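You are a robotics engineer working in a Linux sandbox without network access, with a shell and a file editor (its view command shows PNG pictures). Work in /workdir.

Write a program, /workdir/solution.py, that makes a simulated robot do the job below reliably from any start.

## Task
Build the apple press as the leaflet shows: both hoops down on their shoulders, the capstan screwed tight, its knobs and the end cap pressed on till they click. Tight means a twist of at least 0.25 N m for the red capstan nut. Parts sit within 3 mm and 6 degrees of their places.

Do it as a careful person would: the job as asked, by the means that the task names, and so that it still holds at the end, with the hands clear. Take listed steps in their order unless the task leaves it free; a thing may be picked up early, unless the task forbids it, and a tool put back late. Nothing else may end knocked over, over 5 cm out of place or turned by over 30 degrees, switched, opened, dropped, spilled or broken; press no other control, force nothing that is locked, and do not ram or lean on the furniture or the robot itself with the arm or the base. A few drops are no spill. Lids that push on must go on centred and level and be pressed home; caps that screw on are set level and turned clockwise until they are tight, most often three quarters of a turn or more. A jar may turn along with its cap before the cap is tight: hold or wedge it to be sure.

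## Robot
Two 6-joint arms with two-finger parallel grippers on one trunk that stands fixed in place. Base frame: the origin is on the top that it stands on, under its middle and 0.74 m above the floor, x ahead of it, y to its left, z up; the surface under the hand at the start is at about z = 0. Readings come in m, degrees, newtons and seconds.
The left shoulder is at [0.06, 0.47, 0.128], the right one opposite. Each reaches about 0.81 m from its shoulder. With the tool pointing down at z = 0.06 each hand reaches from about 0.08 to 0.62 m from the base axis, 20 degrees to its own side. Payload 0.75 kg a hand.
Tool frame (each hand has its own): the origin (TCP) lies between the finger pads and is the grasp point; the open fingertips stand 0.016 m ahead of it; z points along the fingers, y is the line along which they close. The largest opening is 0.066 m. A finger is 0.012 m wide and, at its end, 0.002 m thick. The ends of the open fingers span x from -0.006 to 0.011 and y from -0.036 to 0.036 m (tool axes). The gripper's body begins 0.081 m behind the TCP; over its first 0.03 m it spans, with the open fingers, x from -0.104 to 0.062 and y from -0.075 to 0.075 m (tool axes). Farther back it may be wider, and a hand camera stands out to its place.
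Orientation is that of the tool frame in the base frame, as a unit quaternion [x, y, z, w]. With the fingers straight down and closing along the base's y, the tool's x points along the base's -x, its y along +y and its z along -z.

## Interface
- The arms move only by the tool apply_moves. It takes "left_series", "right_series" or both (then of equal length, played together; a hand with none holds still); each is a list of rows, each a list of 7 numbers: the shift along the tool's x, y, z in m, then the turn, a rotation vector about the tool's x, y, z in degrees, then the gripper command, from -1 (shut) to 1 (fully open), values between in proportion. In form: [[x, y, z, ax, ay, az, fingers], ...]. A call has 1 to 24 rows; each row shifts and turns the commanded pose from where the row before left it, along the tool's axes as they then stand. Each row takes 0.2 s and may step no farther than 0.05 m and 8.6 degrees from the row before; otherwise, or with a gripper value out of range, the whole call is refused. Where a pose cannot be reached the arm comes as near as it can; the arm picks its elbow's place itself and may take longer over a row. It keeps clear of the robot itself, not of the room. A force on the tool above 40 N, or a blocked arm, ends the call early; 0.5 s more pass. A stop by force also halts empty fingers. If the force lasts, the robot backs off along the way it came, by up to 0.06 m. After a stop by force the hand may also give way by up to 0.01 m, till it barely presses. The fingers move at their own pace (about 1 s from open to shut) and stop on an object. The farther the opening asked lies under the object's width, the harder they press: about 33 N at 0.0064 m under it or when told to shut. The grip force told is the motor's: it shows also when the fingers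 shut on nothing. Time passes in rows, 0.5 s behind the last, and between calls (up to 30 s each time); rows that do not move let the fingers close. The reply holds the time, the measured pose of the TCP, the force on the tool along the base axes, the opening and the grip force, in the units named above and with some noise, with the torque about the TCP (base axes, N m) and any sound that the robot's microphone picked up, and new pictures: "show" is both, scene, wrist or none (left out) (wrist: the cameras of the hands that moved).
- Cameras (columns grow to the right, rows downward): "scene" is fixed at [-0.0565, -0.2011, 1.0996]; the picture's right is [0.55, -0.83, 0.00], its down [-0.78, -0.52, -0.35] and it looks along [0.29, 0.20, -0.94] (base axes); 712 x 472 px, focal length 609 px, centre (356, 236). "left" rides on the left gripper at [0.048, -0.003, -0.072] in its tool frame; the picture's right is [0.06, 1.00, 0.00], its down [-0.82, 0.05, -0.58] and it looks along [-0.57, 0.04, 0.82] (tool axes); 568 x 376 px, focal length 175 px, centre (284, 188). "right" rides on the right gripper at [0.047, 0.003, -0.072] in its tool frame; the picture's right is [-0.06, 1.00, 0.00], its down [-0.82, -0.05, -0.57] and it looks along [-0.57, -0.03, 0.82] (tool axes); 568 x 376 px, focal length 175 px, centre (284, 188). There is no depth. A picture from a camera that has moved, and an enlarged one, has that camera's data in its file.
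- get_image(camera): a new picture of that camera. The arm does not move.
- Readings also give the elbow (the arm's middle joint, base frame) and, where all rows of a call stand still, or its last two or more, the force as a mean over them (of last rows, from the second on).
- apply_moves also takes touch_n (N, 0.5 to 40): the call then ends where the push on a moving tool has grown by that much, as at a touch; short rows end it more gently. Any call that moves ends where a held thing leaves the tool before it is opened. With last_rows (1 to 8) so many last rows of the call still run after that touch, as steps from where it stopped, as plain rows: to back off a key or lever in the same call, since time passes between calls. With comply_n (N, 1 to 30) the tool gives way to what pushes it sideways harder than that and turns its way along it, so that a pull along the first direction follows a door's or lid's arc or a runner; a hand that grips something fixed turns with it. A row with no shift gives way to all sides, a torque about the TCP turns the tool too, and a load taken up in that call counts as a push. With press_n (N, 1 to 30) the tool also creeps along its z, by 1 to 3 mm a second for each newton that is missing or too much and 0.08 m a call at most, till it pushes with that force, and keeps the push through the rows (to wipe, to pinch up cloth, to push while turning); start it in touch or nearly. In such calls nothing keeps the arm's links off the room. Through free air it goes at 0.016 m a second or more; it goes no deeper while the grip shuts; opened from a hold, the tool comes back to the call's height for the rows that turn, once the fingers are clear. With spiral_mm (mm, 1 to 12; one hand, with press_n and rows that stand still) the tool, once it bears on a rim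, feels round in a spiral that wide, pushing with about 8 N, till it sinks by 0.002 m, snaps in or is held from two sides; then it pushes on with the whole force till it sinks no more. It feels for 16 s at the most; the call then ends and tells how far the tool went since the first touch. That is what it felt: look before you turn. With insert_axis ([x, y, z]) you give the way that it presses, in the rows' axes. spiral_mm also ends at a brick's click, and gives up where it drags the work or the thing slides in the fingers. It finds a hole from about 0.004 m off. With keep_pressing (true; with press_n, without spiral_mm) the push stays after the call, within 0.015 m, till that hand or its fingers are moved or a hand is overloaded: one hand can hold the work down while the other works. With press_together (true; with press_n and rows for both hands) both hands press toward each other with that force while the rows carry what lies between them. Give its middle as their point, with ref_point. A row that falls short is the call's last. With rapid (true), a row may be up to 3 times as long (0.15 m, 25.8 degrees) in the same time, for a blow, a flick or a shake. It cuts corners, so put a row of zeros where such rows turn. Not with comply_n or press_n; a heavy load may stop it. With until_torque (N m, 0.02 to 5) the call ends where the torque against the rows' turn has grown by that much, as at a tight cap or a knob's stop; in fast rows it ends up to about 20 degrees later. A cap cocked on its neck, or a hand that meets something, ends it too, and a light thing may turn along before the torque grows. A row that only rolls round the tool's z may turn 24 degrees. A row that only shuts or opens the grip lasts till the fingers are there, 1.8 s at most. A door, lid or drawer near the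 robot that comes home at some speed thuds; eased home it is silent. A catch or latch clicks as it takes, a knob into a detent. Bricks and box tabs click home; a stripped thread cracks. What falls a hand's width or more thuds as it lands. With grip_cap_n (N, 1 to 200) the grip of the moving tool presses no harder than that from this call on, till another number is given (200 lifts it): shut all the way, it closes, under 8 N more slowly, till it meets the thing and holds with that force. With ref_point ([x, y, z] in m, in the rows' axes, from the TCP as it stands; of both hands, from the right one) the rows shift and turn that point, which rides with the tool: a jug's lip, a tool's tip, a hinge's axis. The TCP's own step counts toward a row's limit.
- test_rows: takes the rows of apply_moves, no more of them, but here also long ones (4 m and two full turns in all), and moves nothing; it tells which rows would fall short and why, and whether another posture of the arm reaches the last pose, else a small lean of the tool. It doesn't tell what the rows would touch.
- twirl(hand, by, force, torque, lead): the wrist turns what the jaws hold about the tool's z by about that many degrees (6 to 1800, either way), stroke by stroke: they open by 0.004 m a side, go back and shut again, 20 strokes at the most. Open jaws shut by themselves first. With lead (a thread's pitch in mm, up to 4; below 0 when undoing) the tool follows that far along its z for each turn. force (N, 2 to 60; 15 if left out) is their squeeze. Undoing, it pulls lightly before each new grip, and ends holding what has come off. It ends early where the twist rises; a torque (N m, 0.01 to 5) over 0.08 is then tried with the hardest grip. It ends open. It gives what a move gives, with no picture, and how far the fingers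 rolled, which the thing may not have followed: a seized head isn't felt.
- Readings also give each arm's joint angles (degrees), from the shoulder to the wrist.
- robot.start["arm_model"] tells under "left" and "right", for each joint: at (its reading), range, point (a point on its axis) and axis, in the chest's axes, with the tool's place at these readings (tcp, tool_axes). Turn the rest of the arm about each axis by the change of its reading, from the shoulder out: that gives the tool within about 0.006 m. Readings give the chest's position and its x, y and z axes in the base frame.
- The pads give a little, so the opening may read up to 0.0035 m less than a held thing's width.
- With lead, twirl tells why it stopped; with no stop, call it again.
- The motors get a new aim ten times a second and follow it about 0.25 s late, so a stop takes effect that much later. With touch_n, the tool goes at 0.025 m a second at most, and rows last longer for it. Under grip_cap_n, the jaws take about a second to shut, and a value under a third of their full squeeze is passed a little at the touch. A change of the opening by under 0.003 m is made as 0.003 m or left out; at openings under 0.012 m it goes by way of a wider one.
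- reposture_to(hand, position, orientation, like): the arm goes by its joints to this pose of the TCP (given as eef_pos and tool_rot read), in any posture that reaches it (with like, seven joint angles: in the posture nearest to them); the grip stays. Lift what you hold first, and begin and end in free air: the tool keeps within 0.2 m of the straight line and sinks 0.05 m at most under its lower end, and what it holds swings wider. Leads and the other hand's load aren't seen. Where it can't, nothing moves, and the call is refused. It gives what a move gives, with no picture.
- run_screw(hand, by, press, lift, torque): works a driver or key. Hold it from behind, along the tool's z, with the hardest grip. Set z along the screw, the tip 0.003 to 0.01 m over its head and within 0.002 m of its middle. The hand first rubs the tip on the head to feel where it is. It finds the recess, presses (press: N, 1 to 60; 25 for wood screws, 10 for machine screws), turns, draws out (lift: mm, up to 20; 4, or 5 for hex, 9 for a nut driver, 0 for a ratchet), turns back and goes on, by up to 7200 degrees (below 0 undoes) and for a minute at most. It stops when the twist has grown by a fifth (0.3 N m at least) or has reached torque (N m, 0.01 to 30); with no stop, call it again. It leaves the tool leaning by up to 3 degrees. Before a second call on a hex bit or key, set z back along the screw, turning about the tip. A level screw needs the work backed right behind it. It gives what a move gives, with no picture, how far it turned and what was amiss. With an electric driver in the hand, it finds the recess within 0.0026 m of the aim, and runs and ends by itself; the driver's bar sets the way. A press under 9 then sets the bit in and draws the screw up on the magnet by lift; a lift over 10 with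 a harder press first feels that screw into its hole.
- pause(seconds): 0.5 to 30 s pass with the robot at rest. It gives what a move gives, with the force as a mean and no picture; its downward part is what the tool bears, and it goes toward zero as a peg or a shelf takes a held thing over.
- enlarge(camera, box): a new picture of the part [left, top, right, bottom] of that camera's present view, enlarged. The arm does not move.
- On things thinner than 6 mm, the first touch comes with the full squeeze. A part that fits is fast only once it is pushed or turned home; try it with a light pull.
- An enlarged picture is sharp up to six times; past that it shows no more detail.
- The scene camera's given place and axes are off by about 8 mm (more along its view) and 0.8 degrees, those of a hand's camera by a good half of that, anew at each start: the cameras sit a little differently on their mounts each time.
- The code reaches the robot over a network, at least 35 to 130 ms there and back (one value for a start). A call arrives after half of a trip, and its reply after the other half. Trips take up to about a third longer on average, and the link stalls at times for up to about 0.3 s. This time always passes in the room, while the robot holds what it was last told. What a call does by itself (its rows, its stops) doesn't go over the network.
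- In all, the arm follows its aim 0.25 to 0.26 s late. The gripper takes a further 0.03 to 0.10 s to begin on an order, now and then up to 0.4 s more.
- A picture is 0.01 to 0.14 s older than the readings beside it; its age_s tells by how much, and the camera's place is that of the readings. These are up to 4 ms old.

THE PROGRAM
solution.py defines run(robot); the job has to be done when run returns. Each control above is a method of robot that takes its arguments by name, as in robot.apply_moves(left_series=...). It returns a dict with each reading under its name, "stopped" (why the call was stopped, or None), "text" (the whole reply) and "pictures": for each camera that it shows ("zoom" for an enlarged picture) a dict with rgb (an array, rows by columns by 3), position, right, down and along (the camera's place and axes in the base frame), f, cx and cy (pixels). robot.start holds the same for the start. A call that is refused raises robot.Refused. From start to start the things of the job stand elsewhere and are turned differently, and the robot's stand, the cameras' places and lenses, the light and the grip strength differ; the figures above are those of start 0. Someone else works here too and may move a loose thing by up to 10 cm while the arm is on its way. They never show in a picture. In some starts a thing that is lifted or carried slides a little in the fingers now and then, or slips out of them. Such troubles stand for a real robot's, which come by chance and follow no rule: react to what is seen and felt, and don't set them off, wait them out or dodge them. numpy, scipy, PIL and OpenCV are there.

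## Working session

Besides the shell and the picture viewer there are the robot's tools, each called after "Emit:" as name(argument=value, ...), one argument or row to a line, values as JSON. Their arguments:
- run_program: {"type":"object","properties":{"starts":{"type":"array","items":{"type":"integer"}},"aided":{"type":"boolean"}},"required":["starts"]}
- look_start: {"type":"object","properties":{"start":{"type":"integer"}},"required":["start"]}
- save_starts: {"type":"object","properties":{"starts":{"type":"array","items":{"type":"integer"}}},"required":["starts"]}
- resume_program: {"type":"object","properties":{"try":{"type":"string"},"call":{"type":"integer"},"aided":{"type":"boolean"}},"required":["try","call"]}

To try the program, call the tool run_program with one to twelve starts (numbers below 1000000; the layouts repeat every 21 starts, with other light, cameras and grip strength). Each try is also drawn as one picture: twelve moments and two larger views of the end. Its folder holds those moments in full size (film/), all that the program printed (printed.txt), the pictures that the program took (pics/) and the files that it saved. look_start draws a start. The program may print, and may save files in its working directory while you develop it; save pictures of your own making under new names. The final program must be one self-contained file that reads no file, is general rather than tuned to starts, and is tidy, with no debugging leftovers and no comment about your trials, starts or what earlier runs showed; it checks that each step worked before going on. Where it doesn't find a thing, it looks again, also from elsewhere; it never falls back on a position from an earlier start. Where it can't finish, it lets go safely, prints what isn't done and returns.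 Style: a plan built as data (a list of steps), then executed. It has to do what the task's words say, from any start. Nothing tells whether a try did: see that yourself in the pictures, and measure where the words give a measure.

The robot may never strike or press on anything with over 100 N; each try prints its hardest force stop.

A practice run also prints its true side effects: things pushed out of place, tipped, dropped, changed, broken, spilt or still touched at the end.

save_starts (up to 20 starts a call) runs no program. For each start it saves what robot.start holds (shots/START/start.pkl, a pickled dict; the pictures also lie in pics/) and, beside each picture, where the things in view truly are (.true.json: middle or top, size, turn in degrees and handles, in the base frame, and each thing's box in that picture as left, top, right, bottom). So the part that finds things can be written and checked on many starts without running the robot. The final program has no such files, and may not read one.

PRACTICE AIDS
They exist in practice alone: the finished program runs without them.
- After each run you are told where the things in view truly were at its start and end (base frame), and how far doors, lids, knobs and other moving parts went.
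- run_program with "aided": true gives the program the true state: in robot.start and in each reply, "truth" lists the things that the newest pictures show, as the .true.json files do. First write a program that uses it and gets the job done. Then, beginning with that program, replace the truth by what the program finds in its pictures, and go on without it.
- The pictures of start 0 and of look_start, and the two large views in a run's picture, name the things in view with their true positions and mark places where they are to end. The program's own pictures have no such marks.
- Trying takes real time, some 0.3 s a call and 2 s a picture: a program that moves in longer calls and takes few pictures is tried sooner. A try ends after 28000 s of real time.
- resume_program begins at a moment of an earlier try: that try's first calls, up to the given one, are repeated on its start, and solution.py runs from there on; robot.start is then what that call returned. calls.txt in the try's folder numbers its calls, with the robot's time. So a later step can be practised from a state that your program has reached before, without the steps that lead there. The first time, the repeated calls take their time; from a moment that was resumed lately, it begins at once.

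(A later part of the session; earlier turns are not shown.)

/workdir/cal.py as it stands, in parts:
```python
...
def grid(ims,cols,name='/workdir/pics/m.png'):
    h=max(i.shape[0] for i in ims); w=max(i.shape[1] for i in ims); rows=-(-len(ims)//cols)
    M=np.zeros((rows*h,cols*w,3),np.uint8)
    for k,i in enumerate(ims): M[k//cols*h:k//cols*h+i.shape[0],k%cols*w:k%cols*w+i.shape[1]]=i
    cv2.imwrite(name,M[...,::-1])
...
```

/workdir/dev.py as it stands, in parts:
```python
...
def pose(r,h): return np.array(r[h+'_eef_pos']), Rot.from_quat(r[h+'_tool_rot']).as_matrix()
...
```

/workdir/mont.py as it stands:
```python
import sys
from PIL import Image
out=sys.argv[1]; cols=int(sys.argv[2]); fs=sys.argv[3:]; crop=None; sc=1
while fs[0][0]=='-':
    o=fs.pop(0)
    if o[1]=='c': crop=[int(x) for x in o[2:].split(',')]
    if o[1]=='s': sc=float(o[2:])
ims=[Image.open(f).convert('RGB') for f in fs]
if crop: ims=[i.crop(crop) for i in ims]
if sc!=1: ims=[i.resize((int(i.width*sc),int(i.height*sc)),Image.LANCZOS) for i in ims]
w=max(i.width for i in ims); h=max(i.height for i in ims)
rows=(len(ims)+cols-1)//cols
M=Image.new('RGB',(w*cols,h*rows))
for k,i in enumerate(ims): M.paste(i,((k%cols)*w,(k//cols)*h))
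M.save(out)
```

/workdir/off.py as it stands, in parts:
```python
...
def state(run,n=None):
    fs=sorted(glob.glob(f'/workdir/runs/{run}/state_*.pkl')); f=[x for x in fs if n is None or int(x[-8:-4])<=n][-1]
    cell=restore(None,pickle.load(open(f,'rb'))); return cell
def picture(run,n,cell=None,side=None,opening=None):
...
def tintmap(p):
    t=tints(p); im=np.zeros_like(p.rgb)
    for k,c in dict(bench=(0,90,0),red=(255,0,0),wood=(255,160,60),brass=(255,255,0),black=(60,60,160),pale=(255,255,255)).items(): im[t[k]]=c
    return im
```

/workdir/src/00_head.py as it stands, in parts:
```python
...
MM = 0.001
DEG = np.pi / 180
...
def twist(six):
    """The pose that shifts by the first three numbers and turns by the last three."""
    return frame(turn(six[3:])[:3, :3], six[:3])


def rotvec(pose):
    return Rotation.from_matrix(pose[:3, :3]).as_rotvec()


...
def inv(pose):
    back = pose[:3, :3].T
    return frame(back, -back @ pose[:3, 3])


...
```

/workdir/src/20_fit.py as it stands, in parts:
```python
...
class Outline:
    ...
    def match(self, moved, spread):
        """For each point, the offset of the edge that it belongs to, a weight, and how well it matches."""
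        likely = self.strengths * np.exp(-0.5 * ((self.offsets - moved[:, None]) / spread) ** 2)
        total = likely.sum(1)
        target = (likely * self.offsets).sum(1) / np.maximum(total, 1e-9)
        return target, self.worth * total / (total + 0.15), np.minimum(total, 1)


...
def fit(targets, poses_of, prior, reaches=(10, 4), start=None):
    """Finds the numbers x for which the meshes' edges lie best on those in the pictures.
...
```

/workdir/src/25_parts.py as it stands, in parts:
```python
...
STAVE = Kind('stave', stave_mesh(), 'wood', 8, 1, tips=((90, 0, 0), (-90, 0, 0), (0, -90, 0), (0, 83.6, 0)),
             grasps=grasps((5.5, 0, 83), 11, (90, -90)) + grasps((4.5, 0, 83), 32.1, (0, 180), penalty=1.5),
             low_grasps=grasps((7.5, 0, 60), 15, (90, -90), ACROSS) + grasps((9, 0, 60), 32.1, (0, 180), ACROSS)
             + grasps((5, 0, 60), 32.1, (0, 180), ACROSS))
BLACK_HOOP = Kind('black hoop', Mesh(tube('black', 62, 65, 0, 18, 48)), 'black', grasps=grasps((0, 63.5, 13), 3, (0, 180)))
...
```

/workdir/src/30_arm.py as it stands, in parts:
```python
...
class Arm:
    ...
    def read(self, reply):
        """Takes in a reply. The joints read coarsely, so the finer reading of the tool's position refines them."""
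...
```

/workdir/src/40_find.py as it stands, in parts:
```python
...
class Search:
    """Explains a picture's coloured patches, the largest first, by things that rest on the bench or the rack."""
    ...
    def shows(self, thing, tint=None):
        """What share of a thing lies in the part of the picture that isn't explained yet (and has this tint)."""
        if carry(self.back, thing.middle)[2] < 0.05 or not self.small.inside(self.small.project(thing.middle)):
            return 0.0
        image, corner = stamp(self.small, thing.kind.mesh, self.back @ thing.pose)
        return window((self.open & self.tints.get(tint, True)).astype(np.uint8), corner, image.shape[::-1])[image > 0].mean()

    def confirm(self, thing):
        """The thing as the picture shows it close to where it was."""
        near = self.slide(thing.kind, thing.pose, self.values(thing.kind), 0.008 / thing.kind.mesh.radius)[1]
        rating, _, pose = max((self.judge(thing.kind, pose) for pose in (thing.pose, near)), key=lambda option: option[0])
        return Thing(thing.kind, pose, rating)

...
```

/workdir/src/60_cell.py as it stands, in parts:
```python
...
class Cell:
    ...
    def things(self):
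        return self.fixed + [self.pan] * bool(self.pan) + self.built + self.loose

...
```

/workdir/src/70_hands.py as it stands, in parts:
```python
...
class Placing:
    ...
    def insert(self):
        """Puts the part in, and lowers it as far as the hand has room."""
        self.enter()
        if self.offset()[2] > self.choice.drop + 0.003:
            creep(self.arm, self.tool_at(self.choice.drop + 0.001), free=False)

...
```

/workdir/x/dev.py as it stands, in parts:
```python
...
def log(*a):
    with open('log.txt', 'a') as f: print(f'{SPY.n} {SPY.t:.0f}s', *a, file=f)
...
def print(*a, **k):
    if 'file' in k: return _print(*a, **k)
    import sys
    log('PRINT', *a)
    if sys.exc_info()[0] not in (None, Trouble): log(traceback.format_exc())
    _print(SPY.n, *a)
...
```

```bash
cd /workdir && cat src/40_find.py src/20_fit.py
```

```text
# ---------------------------------------------------------------- finding things in a picture

BENCH = np.array([[-0.09, -0.55], [0.74, 0.57]])
RACK_TOPS = rack_mesh(lit=True)
DOUBTFUL, SURE = 0.36, 0.48     # ratings of a match


def tints(picture):
    """Which pixels have the colour of the bench and of each sort of part; the bench gives the white balance."""
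    logs = np.log(picture.smooth + 4)
    warm, blue, light = logs[..., 0] - logs[..., 1], logs[..., 2] - logs[..., 1], logs[..., 1]
    bench = (np.abs(warm + 0.03) < 0.06) & (np.abs(blue + 0.15) < 0.09) & (light > 4.3)
    usual = [np.median(v[bench]) for v in (warm, blue, light)] if bench.mean() > 0.02 else (-0.03, -0.14, 5.1)
    warm, blue, light = warm - usual[0], blue - usual[1], light - usual[2]
    strength, hue = np.hypot(warm, blue), np.arctan2(blue, warm) / DEG
    red = (warm > 0.35) & ((hue > -10) | (warm > 0.9))
    glare = picture.smooth[..., 0] > 243
    return {'bench': (strength < 0.07) & (light > -0.3) & ~glare, 'red': red,
            'wood': (strength > 0.11) & (hue > -58) & (hue < -10) & ~red | glare & (blue < -0.03) & (blue > -0.35),
            'brass': (strength > 0.25) & (hue < -56) & (hue > -110),
            'black': (light < -0.6) & (strength < 0.3),
            'pale': (warm + blue > 0.08) & (strength < 0.3) & (hue > -10) & (light > -0.6) | glare & (blue > 0)}


def stamp(picture, mesh, pose):
    """A mesh's silhouette and the pixel of its upper left corner."""
    points, front, _ = facets(picture, mesh, pose)
    pixels = np.clip(picture.pixels(points), -picture.size, 2 * picture.size)
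    corner = np.floor(pixels.min(0)).astype(int)
    image = np.zeros((np.ceil(pixels.max(0)).astype(int) - corner + 1)[::-1], np.uint8)
    for triangle in ((pixels - corner) * 16).astype(np.int32)[mesh.faces[front]]:
        cv2.fillConvexPoly(image, triangle, 1, shift=4)
    return image, corner


def window(image, corner, size):
    """A cut from an image, with zeros where it reaches over the edge."""
    return cv2.warpAffine(image, np.c_[np.eye(2), -np.asarray(corner)], tuple(map(int, size)), flags=cv2.INTER_NEAREST)


def silhouette(picture, mesh, pose):
    image, corner = stamp(picture, mesh, pose)
    return window(image, -corner, picture.size) > 0


def disc(radius):
    return cv2.getStructuringElement(cv2.MORPH_ELLIPSE, (2 * int(radius) + 1,) * 2)


class Search:
    """Explains a picture's coloured patches, the largest first, by things that rest on the bench or the rack."""

    def __init__(self, picture, known):
        distance = np.linalg.norm(picture.on_plane(picture.size / 2) - picture.pose[:3, 3])
        self.picture = picture.shrunk(min(1, 1800 * distance / picture.f))
        self.small = picture.shrunk(min(1, 800 * distance / picture.f))
        self.fine = self.small.f / distance * MM        # pixels to a millimetre
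        self.back = inv(picture.pose)
        self.tints = tints(self.small)
        ground = self.small.on_plane(np.dstack(np.meshgrid(*map(np.arange, self.small.size))))[..., :2]
        self.open = ((ground > BENCH[0]) & (ground < BENCH[1])).all(-1)
        robot = cv2.morphologyEx(self.tints['black'].astype(np.uint8), cv2.MORPH_OPEN, disc(18 * self.fine))
        self.open &= cv2.dilate(robot, disc(3 * self.fine)) == 0
        self.known = []
        for mesh, pose in picture.covers:
            self.strike(mesh, pose, 2)
        for thing in known:
            self.accept(thing, 4)

    def strike(self, mesh, pose, margin):
        if carry(pose, mesh.middle)[2] > 0.02:
            self.open &= cv2.dilate(silhouette(self.small, mesh, pose).astype(np.uint8), disc(margin * self.fine + 0.5)) == 0

    def accept(self, thing, margin=2):
        self.known.append(thing)
        before = self.open.copy()
        self.strike(thing.kind.mesh, self.back @ thing.pose, margin)
        if thing.kind is RACK:
            self.reopen(before & silhouette(self.small, RACK_TOPS, self.back @ thing.pose))

    def reopen(self, tops):
        """Lets the rack's bright tops count as bench, so that a darker stave shows against them."""
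        tops = cv2.erode(tops.astype(np.uint8), disc(1.5 * self.fine)) > 0
        if tops.sum() > 20:
            light = self.small.smooth[..., 1]
            bright = tops & (light > 0.68 * np.percentile(light[tops], 70))
            self.tints = {name: mask | bright if name == 'bench' else mask & ~bright for name, mask in self.tints.items()}
            self.open |= tops

    def values(self, kind):
        """What each pixel says for a thing of this kind that would cover it."""
        own = self.tints[kind.tint] | (self.tints['red'] & (kind is PRESS_PLATE))
        other = 0.0 if kind in (LEAFLET, SILVER_HOOP) else 0.25
        return (self.open * np.where(own, 1, np.where(self.tints['bench'], -1, -other))).astype(np.float32)

    def supported(self, kind, pose):
        """The pose, raised onto the rack if it lies over that."""
        middle = carry(pose, kind.mesh.middle)
        for rack in (thing for thing in self.known if thing.kind is RACK):
            if (np.abs(carry(inv(rack.pose), middle)[:2]) < [0.058, 0.105]).all():
                lying = kind.mesh.radius > 0.03 and (kind is not STAVE or pose[2, 2] < 0.5)
                return shift(z=(21.7 if lying else 8) * MM - carry(pose, kind.mesh.points)[:, 2].min()) @ pose
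        return pose

    def slide(self, kind, pose, values, slack):
        """Shifts a pose along the bench to where its silhouette gains most."""
        image, corner = stamp(self.small, kind.mesh, self.back @ pose)
        size = np.array(image.shape[::-1])
        slack = np.ceil(slack * size).astype(int)
        gains = cv2.matchTemplate(window(values, corner - slack, size + 2 * slack), image.astype(np.float32), cv2.TM_CCORR)
        _, gain, _, place = cv2.minMaxLoc(gains)
        middle = carry(pose, kind.mesh.middle)
        return gain, shift(*(self.small.on_plane(self.small.project(middle) + place - slack, middle[2]) - middle)) @ pose

    def proposals(self, kind, seed):
        values, found = self.values(kind), []
        for rest in kind.rests:
            turns = kind.turns if rest[2, 2] > 0.9 else 1
            middle = carry(rest, kind.mesh.middle)
            spot = self.small.on_plane(seed, middle[2])
            for yaw in np.arange(0, 360 / turns, 15 if kind.mesh.radius > 0.055 else 30) * DEG:
                if kind is not LEAFLET or np.cos(yaw) > 0.9:
                    found.append(self.slide(kind, flat(*spot[:2], yaw) @ shift(*-middle[:2]) @ rest, values, 0.55))
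        found.sort(key=lambda pair: -pair[0])
        return [self.slide(kind, self.supported(kind, pose), values, 0.1) for _, pose in found[:8]]

    def judge(self, kind, pose):
        """Fits the edges; gives how well edges and colours agree, how many pixels speak for it, and the pose."""
        middle = carry(pose, kind.mesh.middle)
        near = [(thing.kind.mesh, self.back @ thing.pose) for thing in self.known if np.linalg.norm(thing.middle - middle) < 0.16]

        ray, doubt = unit(middle - self.picture.pose[:3, 3]), self.picture.doubt

        def seen(x):
            return self.back @ about(middle, twist(np.r_[x[3] * ray, x[4:], 0]) @ flat(*x[:3])) @ pose

        reach = (3 + 60 * kind.mesh.radius) * self.fine * self.picture.f / self.small.f
        found = fit([(self.picture, kind.mesh, self.picture.covers + near)], lambda x: [seen(x)],
                    [0.006, 0.006, 0.3, doubt, 5 * doubt, 5 * doubt], (max(reach, 6), 4))
        image, corner = stamp(self.small, kind.mesh, seen(found.x))
        values = window(self.values(kind), corner, image.shape[::-1])[image > 0]
        share = values.sum() / (np.count_nonzero(values) + 0.25 * np.sum(values == 0) + 1)
        return found.score * np.clip(share + 0.3, 0, 1), values.sum(), about(middle, flat(*found.x[:3])) @ pose

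    def clashes(self, kind, pose):
        points = carry(pose, kind.skin[::4])
        return any(np.mean(cKDTree(carry(other.pose, other.kind.skin)).query(points, distance_upper_bound=0.003)[0] < 1) > 0.25
                   for other in self.known if other.kind is not RACK and np.linalg.norm(other.middle - points[0]) < 0.15)

    def shows(self, thing, tint=None):
        """What share of a thing lies in the part of the picture that isn't explained yet (and has this tint)."""
        if carry(self.back, thing.middle)[2] < 0.05 or not self.small.inside(self.small.project(thing.middle)):
            return 0.0
        image, corner = stamp(self.small, thing.kind.mesh, self.back @ thing.pose)
        return window((self.open & self.tints.get(tint, True)).astype(np.uint8), corner, image.shape[::-1])[image > 0].mean()

    def confirm(self, thing):
        """The thing as the picture shows it close to where it was."""
        near = self.slide(thing.kind, thing.pose, self.values(thing.kind), 0.008 / thing.kind.mesh.radius)[1]
        rating, _, pose = max((self.judge(thing.kind, pose) for pose in (thing.pose, near)), key=lambda option: option[0])
        return Thing(thing.kind, pose, rating)

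    def find(self, wanted, least=DOUBTFUL):
        """The things in view that aren't known yet; wanted lists their kinds, one entry for each."""
        found, wanted = [], list(wanted)
        for tint in dict.fromkeys(kind.tint for kind in wanted):
            fresh = np.ones_like(self.open)
            for _ in range(60):
                kinds = dict.fromkeys(kind for kind in wanted if kind.tint == tint)
                patches = (self.tints[tint] & self.open & fresh).astype(np.float32)
                density = cv2.GaussianBlur(patches, (0, 0), 4 * self.fine) * patches
                _, peak, _, seed = cv2.minMaxLoc(density + 0.1 * cv2.blur(density, (int(60 * self.fine),) * 2) * patches)
                if peak < 0.15 or not kinds:
                    break
                options = [(gain, kind, pose) for kind in kinds for gain, pose in self.proposals(kind, seed)]
                options.sort(key=lambda option: -option[0])
                rated = [(*self.judge(kind, pose), kind) for gain, kind, pose in options[:10] if gain > 0.7 * options[0][0] > 0]
                rated = [option for option in rated if option[0] > least and not self.clashes(option[3], option[2])]
                radius = 12 * self.fine + cv2.distanceTransform(patches.astype(np.uint8), cv2.DIST_L2, 3)[seed[::-1]]
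                if rated:
                    rating, _, pose, kind = max(rated, key=lambda option: option[0] * max(option[1], 0) ** 0.5)
                    found.append(Thing(kind, pose, rating))
                    self.accept(found[-1])
                    radius = 6 * self.fine
                    if rating > least + SURE - DOUBTFUL:
                        wanted.remove(kind)
                fresh &= cv2.circle(np.zeros(fresh.shape, np.uint8), seed, int(radius), 1, -1) == 0
        return sorted(found, key=lambda thing: -thing.rating)

# ---------------------------------------------------------------- pictures and model fitting

class Picture:
    """A camera picture; pose is the camera's frame (right, down, along) in the base frame."""

    def __init__(self, data):
        self.rgb = np.asarray(data['rgb'])
        self.smooth = cv2.GaussianBlur(self.rgb.astype(np.float32), (0, 0), 0.7)
        self.f, self.centre = data['f'], np.array([data['cx'], data['cy']]) - 0.5
        self.size = np.array(self.rgb.shape[1::-1])
        u, _, vt = np.linalg.svd(np.c_[data['right'], data['down'], data['along']])
        self.told = frame(u @ vt, data['position'])
        self.pose = self.told
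        self.doubt = 1e-4       # how far off the camera's height may be
        self.covers = []        # the robot's own meshes in view, with their poses in the camera's frame

    def shrunk(self, scale):
        small = copy.copy(self)
        small.smooth = cv2.resize(self.smooth, None, fx=scale, fy=scale, interpolation=cv2.INTER_AREA)
        small.f, small.centre = self.f * scale, (self.centre + 0.5) * scale - 0.5
        small.size = np.array(small.smooth.shape[1::-1])
        return small

    def pixels(self, points):
        """Where points of the camera's frame show."""
        return self.centre + self.f * points[..., :2] / np.maximum(points[..., 2:], 1e-3)

    def project(self, points):
        return self.pixels(carry(inv(self.pose), points))

    def inside(self, pixels, margin=0):
        return ((pixels >= margin) & (pixels <= self.size - 1 - margin)).all(-1)

    def on_plane(self, pixels, height=0.0):
        """The points at this height that show at the pixels."""
        rays = (np.asarray(pixels, float) - self.centre) / self.f @ self.pose[:3, :2].T + self.pose[:3, 2]
        return self.pose[:3, 3] + rays * (height - self.pose[2, 3]) / np.minimum(rays[..., 2:], -1e-3)

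    def sample(self, image, pixels):
        where = pixels.astype(np.float32)
        return cv2.remap(image, where[..., 0], where[..., 1], cv2.INTER_LINEAR, borderMode=cv2.BORDER_REPLICATE)


def facets(picture, mesh, pose):
    """A mesh's corners in the camera's frame, which faces are turned to it, and their shaded colours."""
    points = carry(pose, mesh.points)
    normals = mesh.normals @ pose[:3, :3].T
    front = (normals * points[mesh.faces[:, 0]]).sum(1) < 0
    return points, front, mesh.colours * (0.62 + 0.38 * normals @ picture.pose[2, :3])[:, None]


def depths_behind(rays, triangles):
    """For each ray and triangle, the depth at which they meet (infinite where they don't)."""
    weights = np.cross(np.roll(triangles, -1, 1), np.roll(triangles, -2, 1))
    weights /= np.minimum((weights[:, 0] * triangles[:, 0]).sum(1), -1e-18)[:, None, None]
    a, b, c = (rays.astype(np.float32) @ weights[:, k].T.astype(np.float32) for k in range(3))
    hit = (a >= 0) & (b >= 0) & (c >= 0)
    depths = np.full(a.shape, np.inf, np.float32)
    depths[hit] = 1 / np.maximum(a[hit] + b[hit] + c[hit], 1e-9)
    return depths


class Outline:
    """Points on the visible edges of a mesh, with the picture's edges that lie near each."""

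    def __init__(self, picture, mesh, pose, blockers, reach, most=500):
        self.picture = picture
        points, front, shades = facets(picture, mesh, pose)
        seen = front[mesh.wings]
        chosen = np.flatnonzero(((seen[:, 0] != seen[:, 1]) | (mesh.sharp & seen[:, 0]))
                                & (points[mesh.edges, 2].min(1) > 0.005))
        ends = picture.pixels(points[mesh.edges[chosen]])
        lengths = np.minimum(np.linalg.norm(ends[:, 1] - ends[:, 0], axis=1), 600)
        total = np.cumsum(lengths)
        marks = np.arange(1.0, lengths.sum(), max(2.5, lengths.sum() / (1.6 * most)))
        which = np.searchsorted(total, marks)
        edge, share = chosen[which], (1 - (total[which] - marks) / lengths[which])[:, None]
        spots = points[mesh.edges[edge, 0]] * (1 - share) + points[mesh.edges[edge, 1]] * share
        pixels = picture.pixels(spots)
        along = unit(ends[which, 1] - ends[which, 0])
        keep = picture.inside(pixels, 3)
        edge, share, spots, pixels, along = (v[keep] for v in (edge, share, spots, pixels, along))

        triangles, colours = [points[mesh.faces[front]]], [shades[front]]
        for other, other_pose in blockers:
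            corners, facing, tones = facets(picture, other, other_pose)
            triangles.append(corners[other.faces[facing]])
            colours.append(tones[facing])
        triangles, colours = np.vstack(triangles), np.vstack(colours)
        corners = picture.pixels(triangles)
        near = (corners.max(1) >= pixels.min(0, initial=1e9)).all(1) & (corners.min(1) <= pixels.max(0, initial=-1e9)).all(1)
        near[0] = True
        gaps = depths_behind(spots / spots[:, 2:], triangles[near]) - spots[:, 2:].astype(np.float32)
        keep = gaps.min(1) > -0.7 * MM
        gaps[gaps < 0.7 * MM] = np.inf
        behind = np.where(np.isfinite(gaps.min(1))[:, None], colours[near][gaps.argmin(1)], COLOURS['table'])
        wings = mesh.wings[edge]
        left, right = (np.where(front[wings[:, k]][:, None], shades[wings[:, k]], behind) for k in (0, 1))
        expected = np.where((front[wings[:, 0]] | front[wings[:, 1]])[:, None], right - left, 0)[keep]

        self.ends, self.share = mesh.edges[edge[keep]], share[keep]
        self.points = mesh.points[self.ends[:, 0]] * (1 - self.share) + mesh.points[self.ends[:, 1]] * self.share
        self.pixels, along = pixels[keep], along[keep]
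        self.across = np.c_[-along[:, 1], along[:, 0]]
        self.worth = np.clip(np.linalg.norm(expected, axis=1) / 60, 0.15, 1)
        self.offsets, self.strengths = self._edges(along, expected, int(reach))

    def _edges(self, along, expected, reach, count=5):
        """The strongest steps of colour across each edge point; those that go the wrong way count little."""
        if not len(self.pixels):
            return np.zeros((0, count)), np.zeros((0, count))
        steps = np.arange(-reach - 2, reach + 3)
        line = self.pixels[:, None] + steps[:, None] * self.across[:, None]
        profile = sum(self.picture.sample(self.picture.smooth, line + k * along[:, None]) for k in (-1.2, 0, 1.2)) / 3
        slope = profile[:, 2:] - profile[:, :-2]
        size = np.linalg.norm(slope, axis=2)
        a, b, c = size[:, :-2], size[:, 1:-1], size[:, 2:]
        agrees = (unit(slope[:, 1:-1]) * unit(expected)[:, None]).sum(2)
        contrast = b / (40 + profile[:, 2:-2].mean(2))
        strength = contrast ** 2 / (contrast ** 2 + 0.12 ** 2) * (b >= a) * (b > c)
        strength *= 1 - self.worth[:, None] * np.clip(0.55 - agrees, 0, 0.85)
        offset = steps[2:-2] + 0.5 * (a - c) / np.minimum(a - 2 * b + c, -1e-6)
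        best = np.argsort(-strength, axis=1)[:, :count]
        return np.take_along_axis(np.clip(offset, -reach - 1, reach + 1), best, 1), np.take_along_axis(strength, best, 1)

    def moved(self, pose):
        """How far each point lies across its edge from where it was, with the mesh at this pose."""
        return ((self.picture.pixels(carry(pose, self.points)) - self.pixels) * self.across).sum(1)

    def match(self, moved, spread):
        """For each point, the offset of the edge that it belongs to, a weight, and how well it matches."""
        likely = self.strengths * np.exp(-0.5 * ((self.offsets - moved[:, None]) / spread) ** 2)
        total = likely.sum(1)
        target = (likely * self.offsets).sum(1) / np.maximum(total, 1e-9)
        return target, self.worth * total / (total + 0.15), np.minimum(total, 1)


@dataclass
class Fit:
    x: np.ndarray
    covariance: np.ndarray
    scores: list
    counts: list

    @property
    def score(self):
        return np.dot(self.scores, self.counts) / max(sum(self.counts), 1)


def fit(targets, poses_of, prior, reaches=(10, 4), start=None):
    """Finds the numbers x for which the meshes' edges lie best on those in the pictures.

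    targets are (picture, mesh, blockers); poses_of(x) gives each mesh's pose in its camera's frame.
    prior holds the spreads (or the covariance) of x about zero; reaches are the search widths in pixels.
    """
    prior = np.asarray(prior, float)
    firmness = np.linalg.inv(np.diag(prior ** 2) if prior.ndim == 1 else prior)
    x = np.zeros(len(prior)) if start is None else np.array(start, float)
    for reach in reaches:
        outlines = [Outline(picture, mesh, pose, blockers, reach)
                    for (picture, mesh, blockers), pose in zip(targets, poses_of(x))]

        def moved(values):
            return [outline.moved(pose) for outline, pose in zip(outlines, poses_of(values))]

        slopes = np.stack([np.concatenate(moved(x + 1e-5 * e)) for e in np.eye(len(x))], 1) / 1e-5
        for spread in np.geomspace(reach / 2, max(0.8, reach / 8), 9):
            now = moved(x)
            matches = [outline.match(offsets, spread) for outline, offsets in zip(outlines, now)]
            target, weight, _ = (np.concatenate(v) for v in zip(*matches))
            weighted = slopes.T * weight / (2.0 + spread) ** 2
            information = weighted @ slopes + firmness
            x = x + np.linalg.solve(information, weighted @ (target - np.concatenate(now)) - firmness @ x)
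    counts = [outline.worth.sum() for outline in outlines]
    scores = [outline.match(offsets, 1.2)[2] @ outline.worth / max(count, 1e-9)
              for outline, offsets, count in zip(outlines, moved(x), counts)]
    return Fit(x, np.linalg.inv(information), scores, counts)
```

```bash
cd /workdir && ls runs/032_start0/dbg | awk -F_ '$1>=270 && $1<=315'; grep -a "TAKE\|review\|PRINT" runs/032_start7/log.txt | awk '$1>=260 && $1<=340' | cut -c1-300; ls runs/032_start7/dbg | awk -F_ '$1>=260 && $1<=315'
```

```text
0271_examine.jpg
0271_sight.jpg
0273_review.jpg
0291_review.jpg
0293_review.jpg
0311_review.jpg
0313_review.jpg
263 435s TAKE left stave [ 69.51 279.58   0.  ][ 0.    0.   91.33] tool z [ 0.34  0.01 -0.94] w 0.011
265 440s review: lost [] new [] moved [2.] missing []
286 475s TAKE right black hoop [ 268.27 -438.24   -0.  ][  -0.     -0.   -136.34] tool z [ 0.25  0.24 -0.94] w 0.003
289 489s review: lost [] new [] moved [] missing []
291 489s review: lost [] new [] moved [] missing []
310 493s review: lost [] new [('black hoop', 0.84, [268.0, -438.0, 9.0])] moved [2. 1. 0. 2. 0. 3. 0. 0. 0.] missing []
310 493s TAKE right black hoop [ 268.28 -438.24   -0.  ][  -0.     -0.   -136.31] tool z [ 0.25  0.24 -0.94] w 0.003
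312 503s review: lost [] new [] moved [] missing []
314 503s review: lost [] new [] moved [] missing []
333 508s review: lost [] new [('black hoop', 0.84, [268.0, -438.0, 9.0])] moved [0. 0. 0. 0. 0. 0. 0. 0. 0.] missing []
333 508s TAKE right black hoop [ 268.28 -438.24   -0.  ][  -0.     -0.   -136.24] tool z [ 0.25  0.24 -0.94] w 0.003
335 518s review: lost [] new [] moved [] missing []
337 518s review: lost [] new [] moved [] missing []
0263_examine.jpg
0263_sight.jpg
0265_review.jpg
0266_sight.jpg
0271_gauge.jpg
0273_gauge.jpg
0273_sight.jpg
0276_gauge.jpg
0276_sight.jpg
0286_examine.jpg
0286_sight.jpg
0289_review.jpg
0290_sight.jpg
0291_review.jpg
0292_sight.jpg
0310_review.jpg
0312_review.jpg
0313_sight.jpg
0314_review.jpg
0315_sight.jpg
```

```bash
cd /workdir && python3 mont.py /tmp/m.jpg 2 -s0.7 runs/032_start0/dbg/0273_review.jpg runs/032_start0/dbg/0293_review.jpg runs/032_start7/dbg/0289_review.jpg runs/032_start7/dbg/0290_sight.jpg; grep -a "sight black" runs/032_start7/log.txt | head -4; grep -a "sight black" runs/032_start1/log.txt | head -40 | cut -c1-140
```

```text
290 489s sight black hoop 0.20 tool moved [0. 0. 0.] [0. 0. 0.] thing [0. 0.] 0.0
292 489s sight black hoop 0.20 tool moved [0. 0. 0.] [0. 0. 0.] thing [0. 0.] 0.0
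313 503s sight black hoop 0.20 tool moved [0. 0. 0.] [0. 0. 0.] thing [0. 0.] 0.0
315 503s sight black hoop 0.19 tool moved [0. 0. 0.] [0. 0. 0.] thing [0. 0.] 0.0
326 585s sight black hoop 0.25 tool moved [0. 0. 0.] [0. 0. 0.] thing [0. 0.] 0.0
328 585s sight black hoop 0.25 tool moved [0. 0. 0.] [0. 0. 0.] thing [0. 0.] 0.0
349 600s sight black hoop 0.25 tool moved [0. 0. 0.] [0. 0. 0.] thing [0. 0.] 0.0
351 600s sight black hoop 0.26 tool moved [0. 0. 0.] [0. 0. 0.] thing [0. 0.] 0.0
372 614s sight black hoop 0.26 tool moved [0. 0. 0.] [0. 0. 0.] thing [0. 0.] 0.0
374 614s sight black hoop 0.25 tool moved [0. 0. 0.] [0. 0. 0.] thing [0. 0.] 0.0
395 628s sight black hoop 0.26 tool moved [0. 0. 0.] [0. 0. 0.] thing [0. 0.] 0.0
397 628s sight black hoop 0.25 tool moved [0. 0. 0.] [0. 0. 0.] thing [0. 0.] 0.0
418 643s sight black hoop 0.25 tool moved [0. 0. 0.] [0. 0. 0.] thing [0. 0.] 0.0
420 643s sight black hoop 0.25 tool moved [0. 0. 0.] [0. 0. 0.] thing [0. 0.] 0.0
441 657s sight black hoop 0.26 tool moved [0. 0. 0.] [0. 0. 0.] thing [0. 0.] 0.0
443 657s sight black hoop 0.27 tool moved [0. 0. 0.] [0. 0. 0.] thing [0. 0.] 0.0
464 672s sight black hoop 0.26 tool moved [0. 0. 0.] [0. 0. 0.] thing [0. 0.] 0.0
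466 672s sight black hoop 0.26 tool moved [0. 0. 0.] [0. 0. 0.] thing [0. 0.] 0.0
489 686s sight black hoop 0.26 tool moved [0. 0. 0.] [0. 0. 0.] thing [0. 0.] 0.0
491 686s sight black hoop 0.26 tool moved [0. 0. 0.] [0. 0. 0.] thing [0. 0.] 0.0
512 700s sight black hoop 0.25 tool moved [0. 0. 0.] [0. 0. 0.] thing [0. 0.] 0.0
514 700s sight black hoop 0.28 tool moved [0. 0. 0.] [0. 0. 0.] thing [0. 0.] 0.0
535 714s sight black hoop 0.25 tool moved [0. 0. 0.] [0. 0. 0.] thing [0. 0.] 0.0
537 714s sight black hoop 0.26 tool moved [0. 0. 0.] [0. 0. 0.] thing [0. 0.] 0.0
558 729s sight black hoop 0.27 tool moved [0. 0. 0.] [0. 0. 0.] thing [0. 0.] 0.0
560 729s sight black hoop 0.26 tool moved [0. 0. 0.] [0. 0. 0.] thing [0. 0.] 0.0
581 743s sight black hoop 0.26 tool moved [0. 0. 0.] [0. 0. 0.] thing [0. 0.] 0.0
583 743s sight black hoop 0.25 tool moved [0. 0. 0.] [0. 0. 0.] thing [0. 0.] 0.0
604 757s sight black hoop 0.25 tool moved [0. 0. 0.] [0. 0. 0.] thing [0. 0.] 0.0
606 757s sight black hoop 0.26 tool moved [0. 0. 0.] [0. 0. 0.] thing [0. 0.] 0.0
627 770s sight black hoop 0.26 tool moved [0. 0. 0.] [0. 0. 0.] thing [0. 0.] 0.0
629 770s sight black hoop 0.26 tool moved [0. 0. 0.] [0. 0. 0.] thing [0. 0.] 0.0
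652 785s sight black hoop 0.50 tool moved [-1.59 -0.85  0.57] [ 0.09  0.41 -0.12] thing [1.59 0.85] 0.0
```

View /tmp/m.jpg

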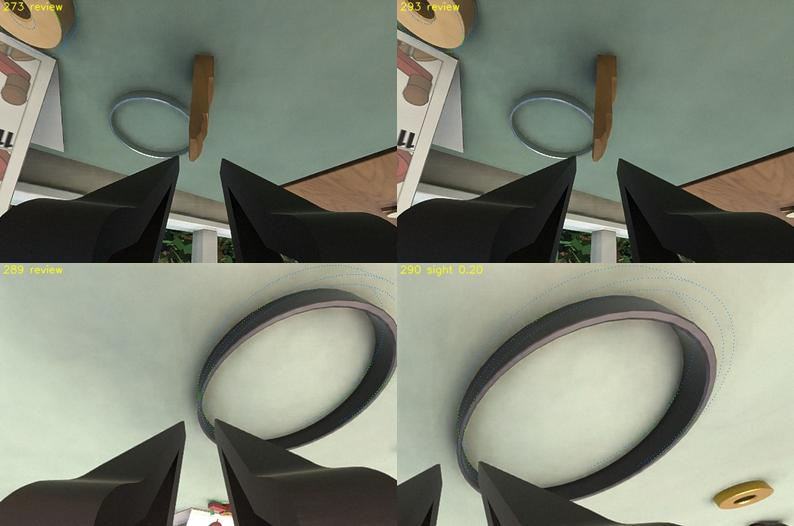

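```bash
cd /workdir && cat off.py && sed -n 1,60p cal.py && ls runs/032_start0/pics | sed -n 1,10p && ls runs/032_start0/pics | wc -l && ls runs/032_start0/*.pkl | head -20; du -sh runs; df -h . | tail -1
```

```text
from cal import *
import json
exec(open('/workdir/x/dev.py').read().split('_sight, _gauge')[0].split('class Spy')[0])
_d=open('/workdir/x/dev.py').read(); exec(_d[_d.index('def pack'):_d.index('def opening')])
def state(run,n=None):
    fs=sorted(glob.glob(f'/workdir/runs/{run}/state_*.pkl')); f=[x for x in fs if n is None or int(x[-8:-4])<=n][-1]
    cell=restore(None,pickle.load(open(f,'rb'))); return cell
def picture(run,n,cell=None,side=None,opening=None):
    calls=[int(l.split()[0]) for l in open(f'/workdir/runs/{run}/calls.txt') if 'enlarge' in l or 'get_image' in l]
    fs=sorted((x for x in glob.glob(f'/workdir/runs/{run}/pics/*.png') if '/000_' not in x),key=lambda x:int(x.split('/')[-1].split('_')[0]))
    f=fs[calls.index(n)-len(calls)]; d=json.load(open(f[:-4]+'.json')); d['rgb']=cv2.imread(f)[...,::-1].copy()
    p=Picture(d)
    if side:
        arm=cell.arms[side=='right']; arm.joints=arm.solve(p.told@inv(arm.mount)); arm.nudge=np.eye(4); p.pose=arm.camera(); hand=inv(p.pose)@arm.tool()
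        p.covers=[(finger_mesh(opening or arm.opening),hand)]
        if arm.load: p.covers.append((arm.load.kind.mesh,hand@arm.load.pose))
    return p
def overhead(run,n,cell):
    """n: call of the last tile"""
    ps=[picture(run,k) for k in range(n-15,n+1)]; whole=picture(run,n-16).rgb; h,w=whole.shape[0]//4,whole.shape[1]//4; rows=[]
    for i in range(4):
        rows.append(np.hstack([np.minimum(ps[4*i+j].rgb*np.median((whole[i*h:i*h+h,j*w:j*w+w]+1.)/(cv2.resize(ps[4*i+j].rgb,(w,h))+1.),axis=(0,1)),255).astype(np.uint8) for j in range(4)]))
    t=ps[0].told; p=Picture(dict(rgb=np.vstack(rows),f=ps[0].f,cx=ps[0].centre[0]+.5,cy=ps[0].centre[1]+.5,right=t[:3,0],down=t[:3,1],along=t[:3,2],position=t[:3,3])); p.pose=p.told@cell.askew; return p
def tintmap(p):
    t=tints(p); im=np.zeros_like(p.rgb)
    for k,c in dict(bench=(0,90,0),red=(255,0,0),wood=(255,160,60),brass=(255,255,0),black=(60,60,160),pale=(255,255,255)).items(): im[t[k]]=c
    return im
import os; os.environ['OMP_NUM_THREADS']='1'; os.environ['OPENBLAS_NUM_THREADS']='1'
import glob
for f in sorted(glob.glob('/workdir/src/[0-9]*.py')): exec(compile(open(f).read(),f,'exec'))
import pickle,time
np.set_printoptions(precision=3,suppress=True,linewidth=200)
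def draw(pic,items,scale=1,blockers=()):
    im=cv2.resize(pic.rgb,None,fx=scale,fy=scale,interpolation=cv2.INTER_CUBIC)
    for mesh,pose in items:
        o=Outline(pic,mesh,pose,blockers,3,most=1500); _,_,m=o.match(np.zeros(len(o.pixels)),1.2)
        for p,k in zip(o.pixels,m):
            u,v=np.round((p+0.5)*scale-0.5).astype(int); im[v:v+1+(scale>1),u:u+1+(scale>1)]=(0,255,0) if k>0.3 else (0,120,255)
    return im
def grid(ims,cols,name='/workdir/pics/m.png'):
    h=max(i.shape[0] for i in ims); w=max(i.shape[1] for i in ims); rows=-(-len(ims)//cols)
    M=np.zeros((rows*h,cols*w,3),np.uint8)
    for k,i in enumerate(ims): M[k//cols*h:k//cols*h+i.shape[0],k%cols*w:k%cols*w+i.shape[1]]=i
    cv2.imwrite(name,M[...,::-1])
def tcp(r,h): return frame(Rotation.from_quat(r[h+'_tool_rot']).as_matrix(),r[h+'_eef_pos'])
def shape_fit(make,P,free,views,reaches=(8,5,3,3),sig=2.0,verbose=True):
    """views: dict(pic,pose(model in camera),prior(6),blockers). joint GN over shape+poses"""
    P=dict(P); P0=dict(P)
    for v in views: v.setdefault('x',np.zeros(6))
    for reach in reaches:
        mesh=make(P); dV=np.stack([(make({**P,k:P[k]+0.01}).points-mesh.points)/0.01 for k in free],-1)
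        O=[]
        for v in views:
            T=v['pose']@twist(v['x']); o=Outline(v['pic'],mesh,T,v.get('blockers',()),reach)
            Jx=np.stack([o.moved(v['pose']@twist(v['x']+1e-5*e)) for e in np.eye(6)],1)/1e-5
            dP=dV[o.ends[:,0]]*(1-o.share[...,None])+dV[o.ends[:,1]]*o.share[...,None]
            Js=np.stack([((v['pic'].pixels(carry(T,o.points+0.01*dP[...,k]))-o.pixels)*o.across).sum(1)/0.01 for k in range(len(free))],1)
            O.append((o,Jx,Js,np.zeros(6)))
        ds=np.zeros(len(free)); s0=np.array([P[k]-P0[k] for k in free])
        for spread in np.geomspace(reach/2,max(0.7,reach/8),12):
            H=np.eye(len(free))/sig**2; g=-(s0+ds)/sig**2; keep=[]
            for v,(o,Jx,Js,dx) in zip(views,O):
                now=Jx@dx+Js@ds; t,w,m=o.match(now,spread); w=w/(1+spread)**2; F=np.diag(1/np.array(v['prior'])**2)
                A=(Jx.T*w)@Jx+F; B=(Jx.T*w)@Js; a=(Jx.T*w)@(t-now)-F@(v['x']+dx)
                H+=(Js.T*w)@Js-B.T@np.linalg.solve(A,B); g+=(Js.T*w)@(t-now)-B.T@np.linalg.solve(A,a); keep.append((A,B,a))
                v['score']=m@o.worth/max(o.worth.sum(),1e-9)
            d=np.linalg.solve(H,g); ds+=d
            for (A,B,a),(o,Jx,Js,dx) in zip(keep,O): dx+=np.linalg.solve(A,a-B@d)
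        for k,d in zip(free,ds): P[k]+=d
        for v,o in zip(views,O): v['x']=v['x']+o[3]
        if verbose: print(reach,'score %.3f'%np.mean([v['score'] for v in views]))
    sd=np.sqrt(np.diag(np.linalg.inv(H)))
    print({k:round(float(P[k]),2) for k in P}); print('sd',dict(zip(free,sd.round(2).tolist())))
    for v in views: v['fit']=v['pose']@twist(v['x'])
    return P
def stitch(tiles):
    M=np.vstack([np.hstack([tiles[i*4+j]['rgb'] for i in range(4)]) for j in range(4)])
    return dict(tiles[0],rgb=M)
class Rb:
    def __init__(s,start): s.start=start
000_left.json
000_left.png
000_right.json
000_right.png
000_scene.json
000_scene.png
006_scene.json
006_scene.png
007_zoom.json
007_zoom.png
1976
runs/032_start0/state_0086.pkl
runs/032_start0/state_0107.pkl
runs/032_start0/state_0130.pkl
runs/032_start0/state_0156.pkl
runs/032_start0/state_0181.pkl
runs/032_start0/state_0201.pkl
runs/032_start0/state_0225.pkl
runs/032_start0/state_0246.pkl
runs/032_start0/state_0271.pkl
runs/032_start0/state_0393.pkl
runs/032_start0/state_0535.pkl
runs/032_start0/state_0677.pkl
runs/032_start0/state_0819.pkl
runs/032_start0/state_0961.pkl
runs/032_start0/state_1103.pkl
runs/032_start0/state_1245.pkl
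3.5G	runs
/dev/vda        252G  5.0G   77G   7% /
```

```bash
cd /workdir && cat > /tmp/t1.py <<'E'
from off import *
c=state('032_start0',271); p=picture('032_start0',273,c,'left',0.025); p.doubt=.003
st=[t for t in c.loose if t.kind is STAVE][0]
S=Search(p,[t for t in c.things() if t not in c.loose])
print(S.shows(st), S.shows(st,'bench'), S.shows(st,'wood'), S.confirm(st).rating)
logs=np.log(p.smooth+4); 
for name,(u,v) in dict(bench=(150,300),stave=(288,130),b2=(450,100)).items():
    l=logs[v,u]; print(name,p.rgb[v,u],l[0]-l[1],l[2]-l[1],l[1])
c7=state('032_start7',286); p7=picture('032_start7',289,c7,'right',0.017); p7.doubt=.003
h=[t for t in c7.loose if t.kind is BLACK_HOOP][0]
print(c7.arms[1].joints/DEG, c7.arms[1].errors[:6]/DEG,c7.arms[1].errors[15:]/DEG)
grid([p.rgb,tintmap(p),p7.rgb,tintmap(p7)],2,'/tmp/m.png')
E
python3 - <<'E'
import sys; sys.path.insert(0,'/workdir'); exec(open('/tmp/t1.py').read())
E
```

```text
1.0 0.0 0.28114478114478114 0.27798207326633506
bench [31 32 27] -0.021876812 -0.15519047 3.548217
stave [88 66 36] 0.27576542 -0.54619765 4.2379436
b2 [117 134 119] -0.12497759 -0.11047459 4.92443
[-20.66 -17.75 144.32  22.27  48.68 -82.89] [ 0.18 -0.72  0.52  2.25 -0.82  3.01] [-0.42 -0.08 -0.22 -0.34 -0.36 -0.08 -0.22 -0.01  0.6   0.42  0.47 -0.08]
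```

View /tmp/m.png

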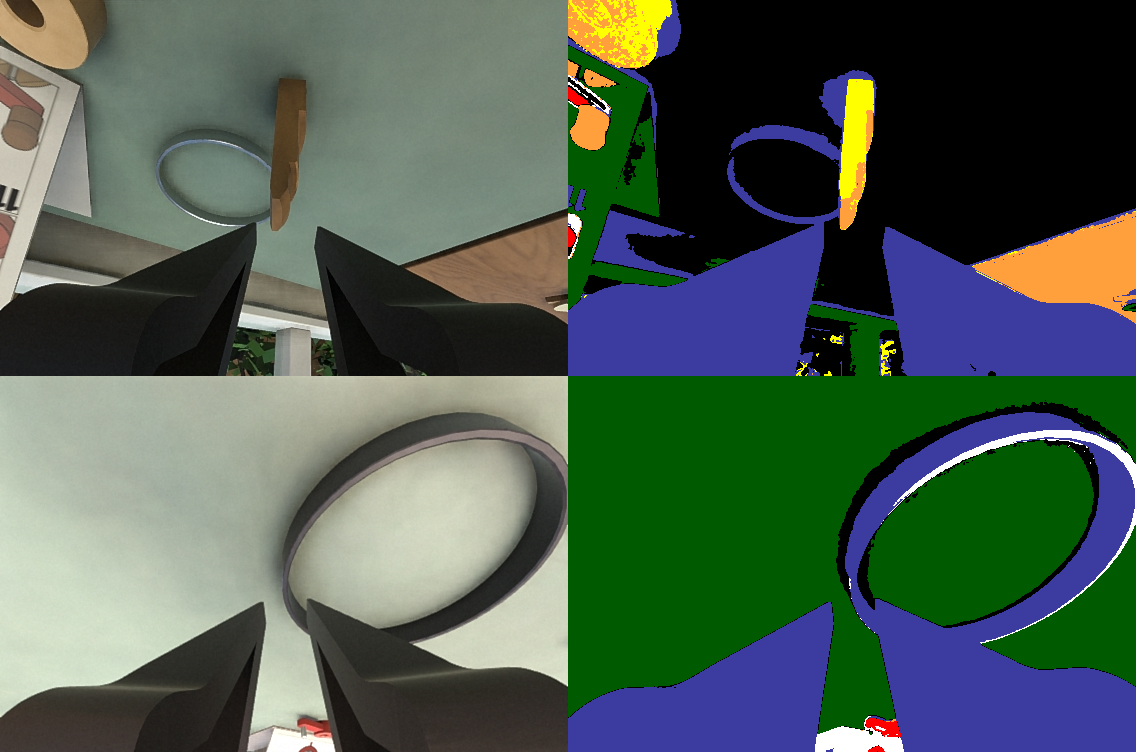

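```bash
cd /workdir && cat > /tmp/t1.py <<'E'
from off import *
for run,n0,n in (('032_start7',286,290),('032_start1',320,326)):
    c=state(run,n0); p=picture(run,n,c,'right',0.017); p.doubt=.003; arm=c.arms[1]
    h=[t for t in c.loose if t.kind is BLACK_HOOP][0]; print(h.pose[:3,3],arm.joints/DEG)
    tool=arm.tool()
    for pri,reach in (([.003]*3+[.012]*3,(40,12,3)),([.008]*3+[.03]*3,(60,30,12,3)),([.008]*3+[.03]*3,(100,50,25,12,3))):
        f=fit([(p,h.kind.mesh,p.covers)],lambda x:[inv(tool@twist(x)@inv(tool)@p.pose)@h.pose],pri,reach)
        n_=tool@twist(f.x)@inv(tool)
        print(f.score,(n_@tool-tool)[:3,3]/MM,rotvec(n_)/DEG,p.f)
E
python3 - <<'E'
import sys; sys.path.insert(0,'/workdir'); exec(open('/tmp/t1.py').read())
E
grep -ah "sight" runs/032_start*/log.txt | grep -v "sight pan\|sight capstan" | awk '{print $4,$5}' | sed 's/ [0-9.]*$//' | sort | uniq -c
python3 - <<'E'
import re,glob,numpy as np
rows=[]
for f in sorted(glob.glob('/workdir/runs/032_start*/log.txt')):
    for l in open(f):
        m=re.match(r'(\d+) \d+s sight (\D+) ([\d.]+) tool moved \[(.*?)\] \[(.*?)\] thing \[(.*?)\]',l)
        if m and m[2]!='pan': rows.append((f.split('/')[-2],int(m[1]),m[2],float(m[3]),np.array(m[4].split(),float),np.array(m[5].split(),float),np.array(m[6].split(),float)))
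for k in sorted(set(r[2] for r in rows)):
    R=[r for r in rows if r[2]==k]; ok=[r for r in R if r[3]>.36]
    print(k,len(R),len(ok),'scores',np.percentile([r[3] for r in ok],[0,10,50,90]).round(2),'dz',np.percentile([r[4][2] for r in ok],[0,10,50,90,100]).round(1),'rot',np.percentile([np.linalg.norm(r[5]) for r in ok],[50,90,100]).round(1))
E
```

```text
[ 0.27 -0.44 -0.  ] [-20.66 -17.76 144.32  22.27  48.67 -82.9 ]
0.7487668182318261 [-5.81 -2.9  -2.04] [-0.57  0.14  0.54] 309.9
0.7486466878766118 [-5.48 -2.74 -2.02] [-0.58  0.14  0.85] 309.9
0.7484238388473978 [-5.48 -2.74 -2.03] [-0.58  0.14  0.85] 309.9
[ 0.29 -0.43 -0.  ] [ 22.51 -34.27 154.77 -21.79  54.65  82.43]
0.5950576349760959 [-3.04 -2.72 -1.41] [-0.11  0.41 -0.1 ] 321.4
0.5827722681936663 [-2.98 -1.62 -0.26] [-0.93  0.72 -0.27] 321.4
0.5826808791353723 [-2.98 -1.6  -0.19] [-0.98  0.71 -0.23] 321.4
    137 black hoop
     19 block
     13 drain plate
     54 end cap
     12 knob
      9 press plate
     11 silver hoop
     92 stave
      9 washer
black hoop 137 9 scores [0.45 0.49 0.68 0.73] dz [-2.1 -1.6 -0.1  0.8  1.5] rot [0.4 0.9 1.6]
block 19 19 scores [0.55 0.57 0.63 0.69] dz [-3.1 -1.4  0.   1.6  3.1] rot [0.3 0.4 0.5]
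capstan 40 40 scores [0.42 0.45 0.57 0.63] dz [-3.9 -2.1 -0.2  1.2  3.6] rot [0.4 1.2 1.3]
drain plate 13 13 scores [0.47 0.48 0.66 0.78] dz [-2.9 -1.5 -0.6  2.5  3.3] rot [0.5 0.9 1.6]
end cap 54 54 scores [0.58 0.7  0.71 0.72] dz [-1.   0.4  0.7  0.9  2.2] rot [0.7 0.8 1.1]
knob 12 12 scores [0.64 0.65 0.68 0.7 ] dz [-4.1 -2.2 -0.6  1.   2. ] rot [0.3 0.5 0.9]
press plate 9 9 scores [0.57 0.62 0.7  0.74] dz [-2.1 -1.7 -1.   1.6  3.5] rot [0.3 0.7 1.2]
silver hoop 11 9 scores [0.49 0.51 0.53 0.56] dz [-1.9 -1.6 -1.   0.7  1. ] rot [1.  1.2 1.3]
stave 92 92 scores [0.44 0.58 0.66 0.75] dz [-7.4 -2.7 -0.4  1.5  3.3] rot [0.3 0.6 1.4]
washer 9 9 scores [0.48 0.48 0.51 0.53] dz [-3.5 -3.3 -1.9 -0.2  0.3] rot [0.7 2.1 2.5]
```

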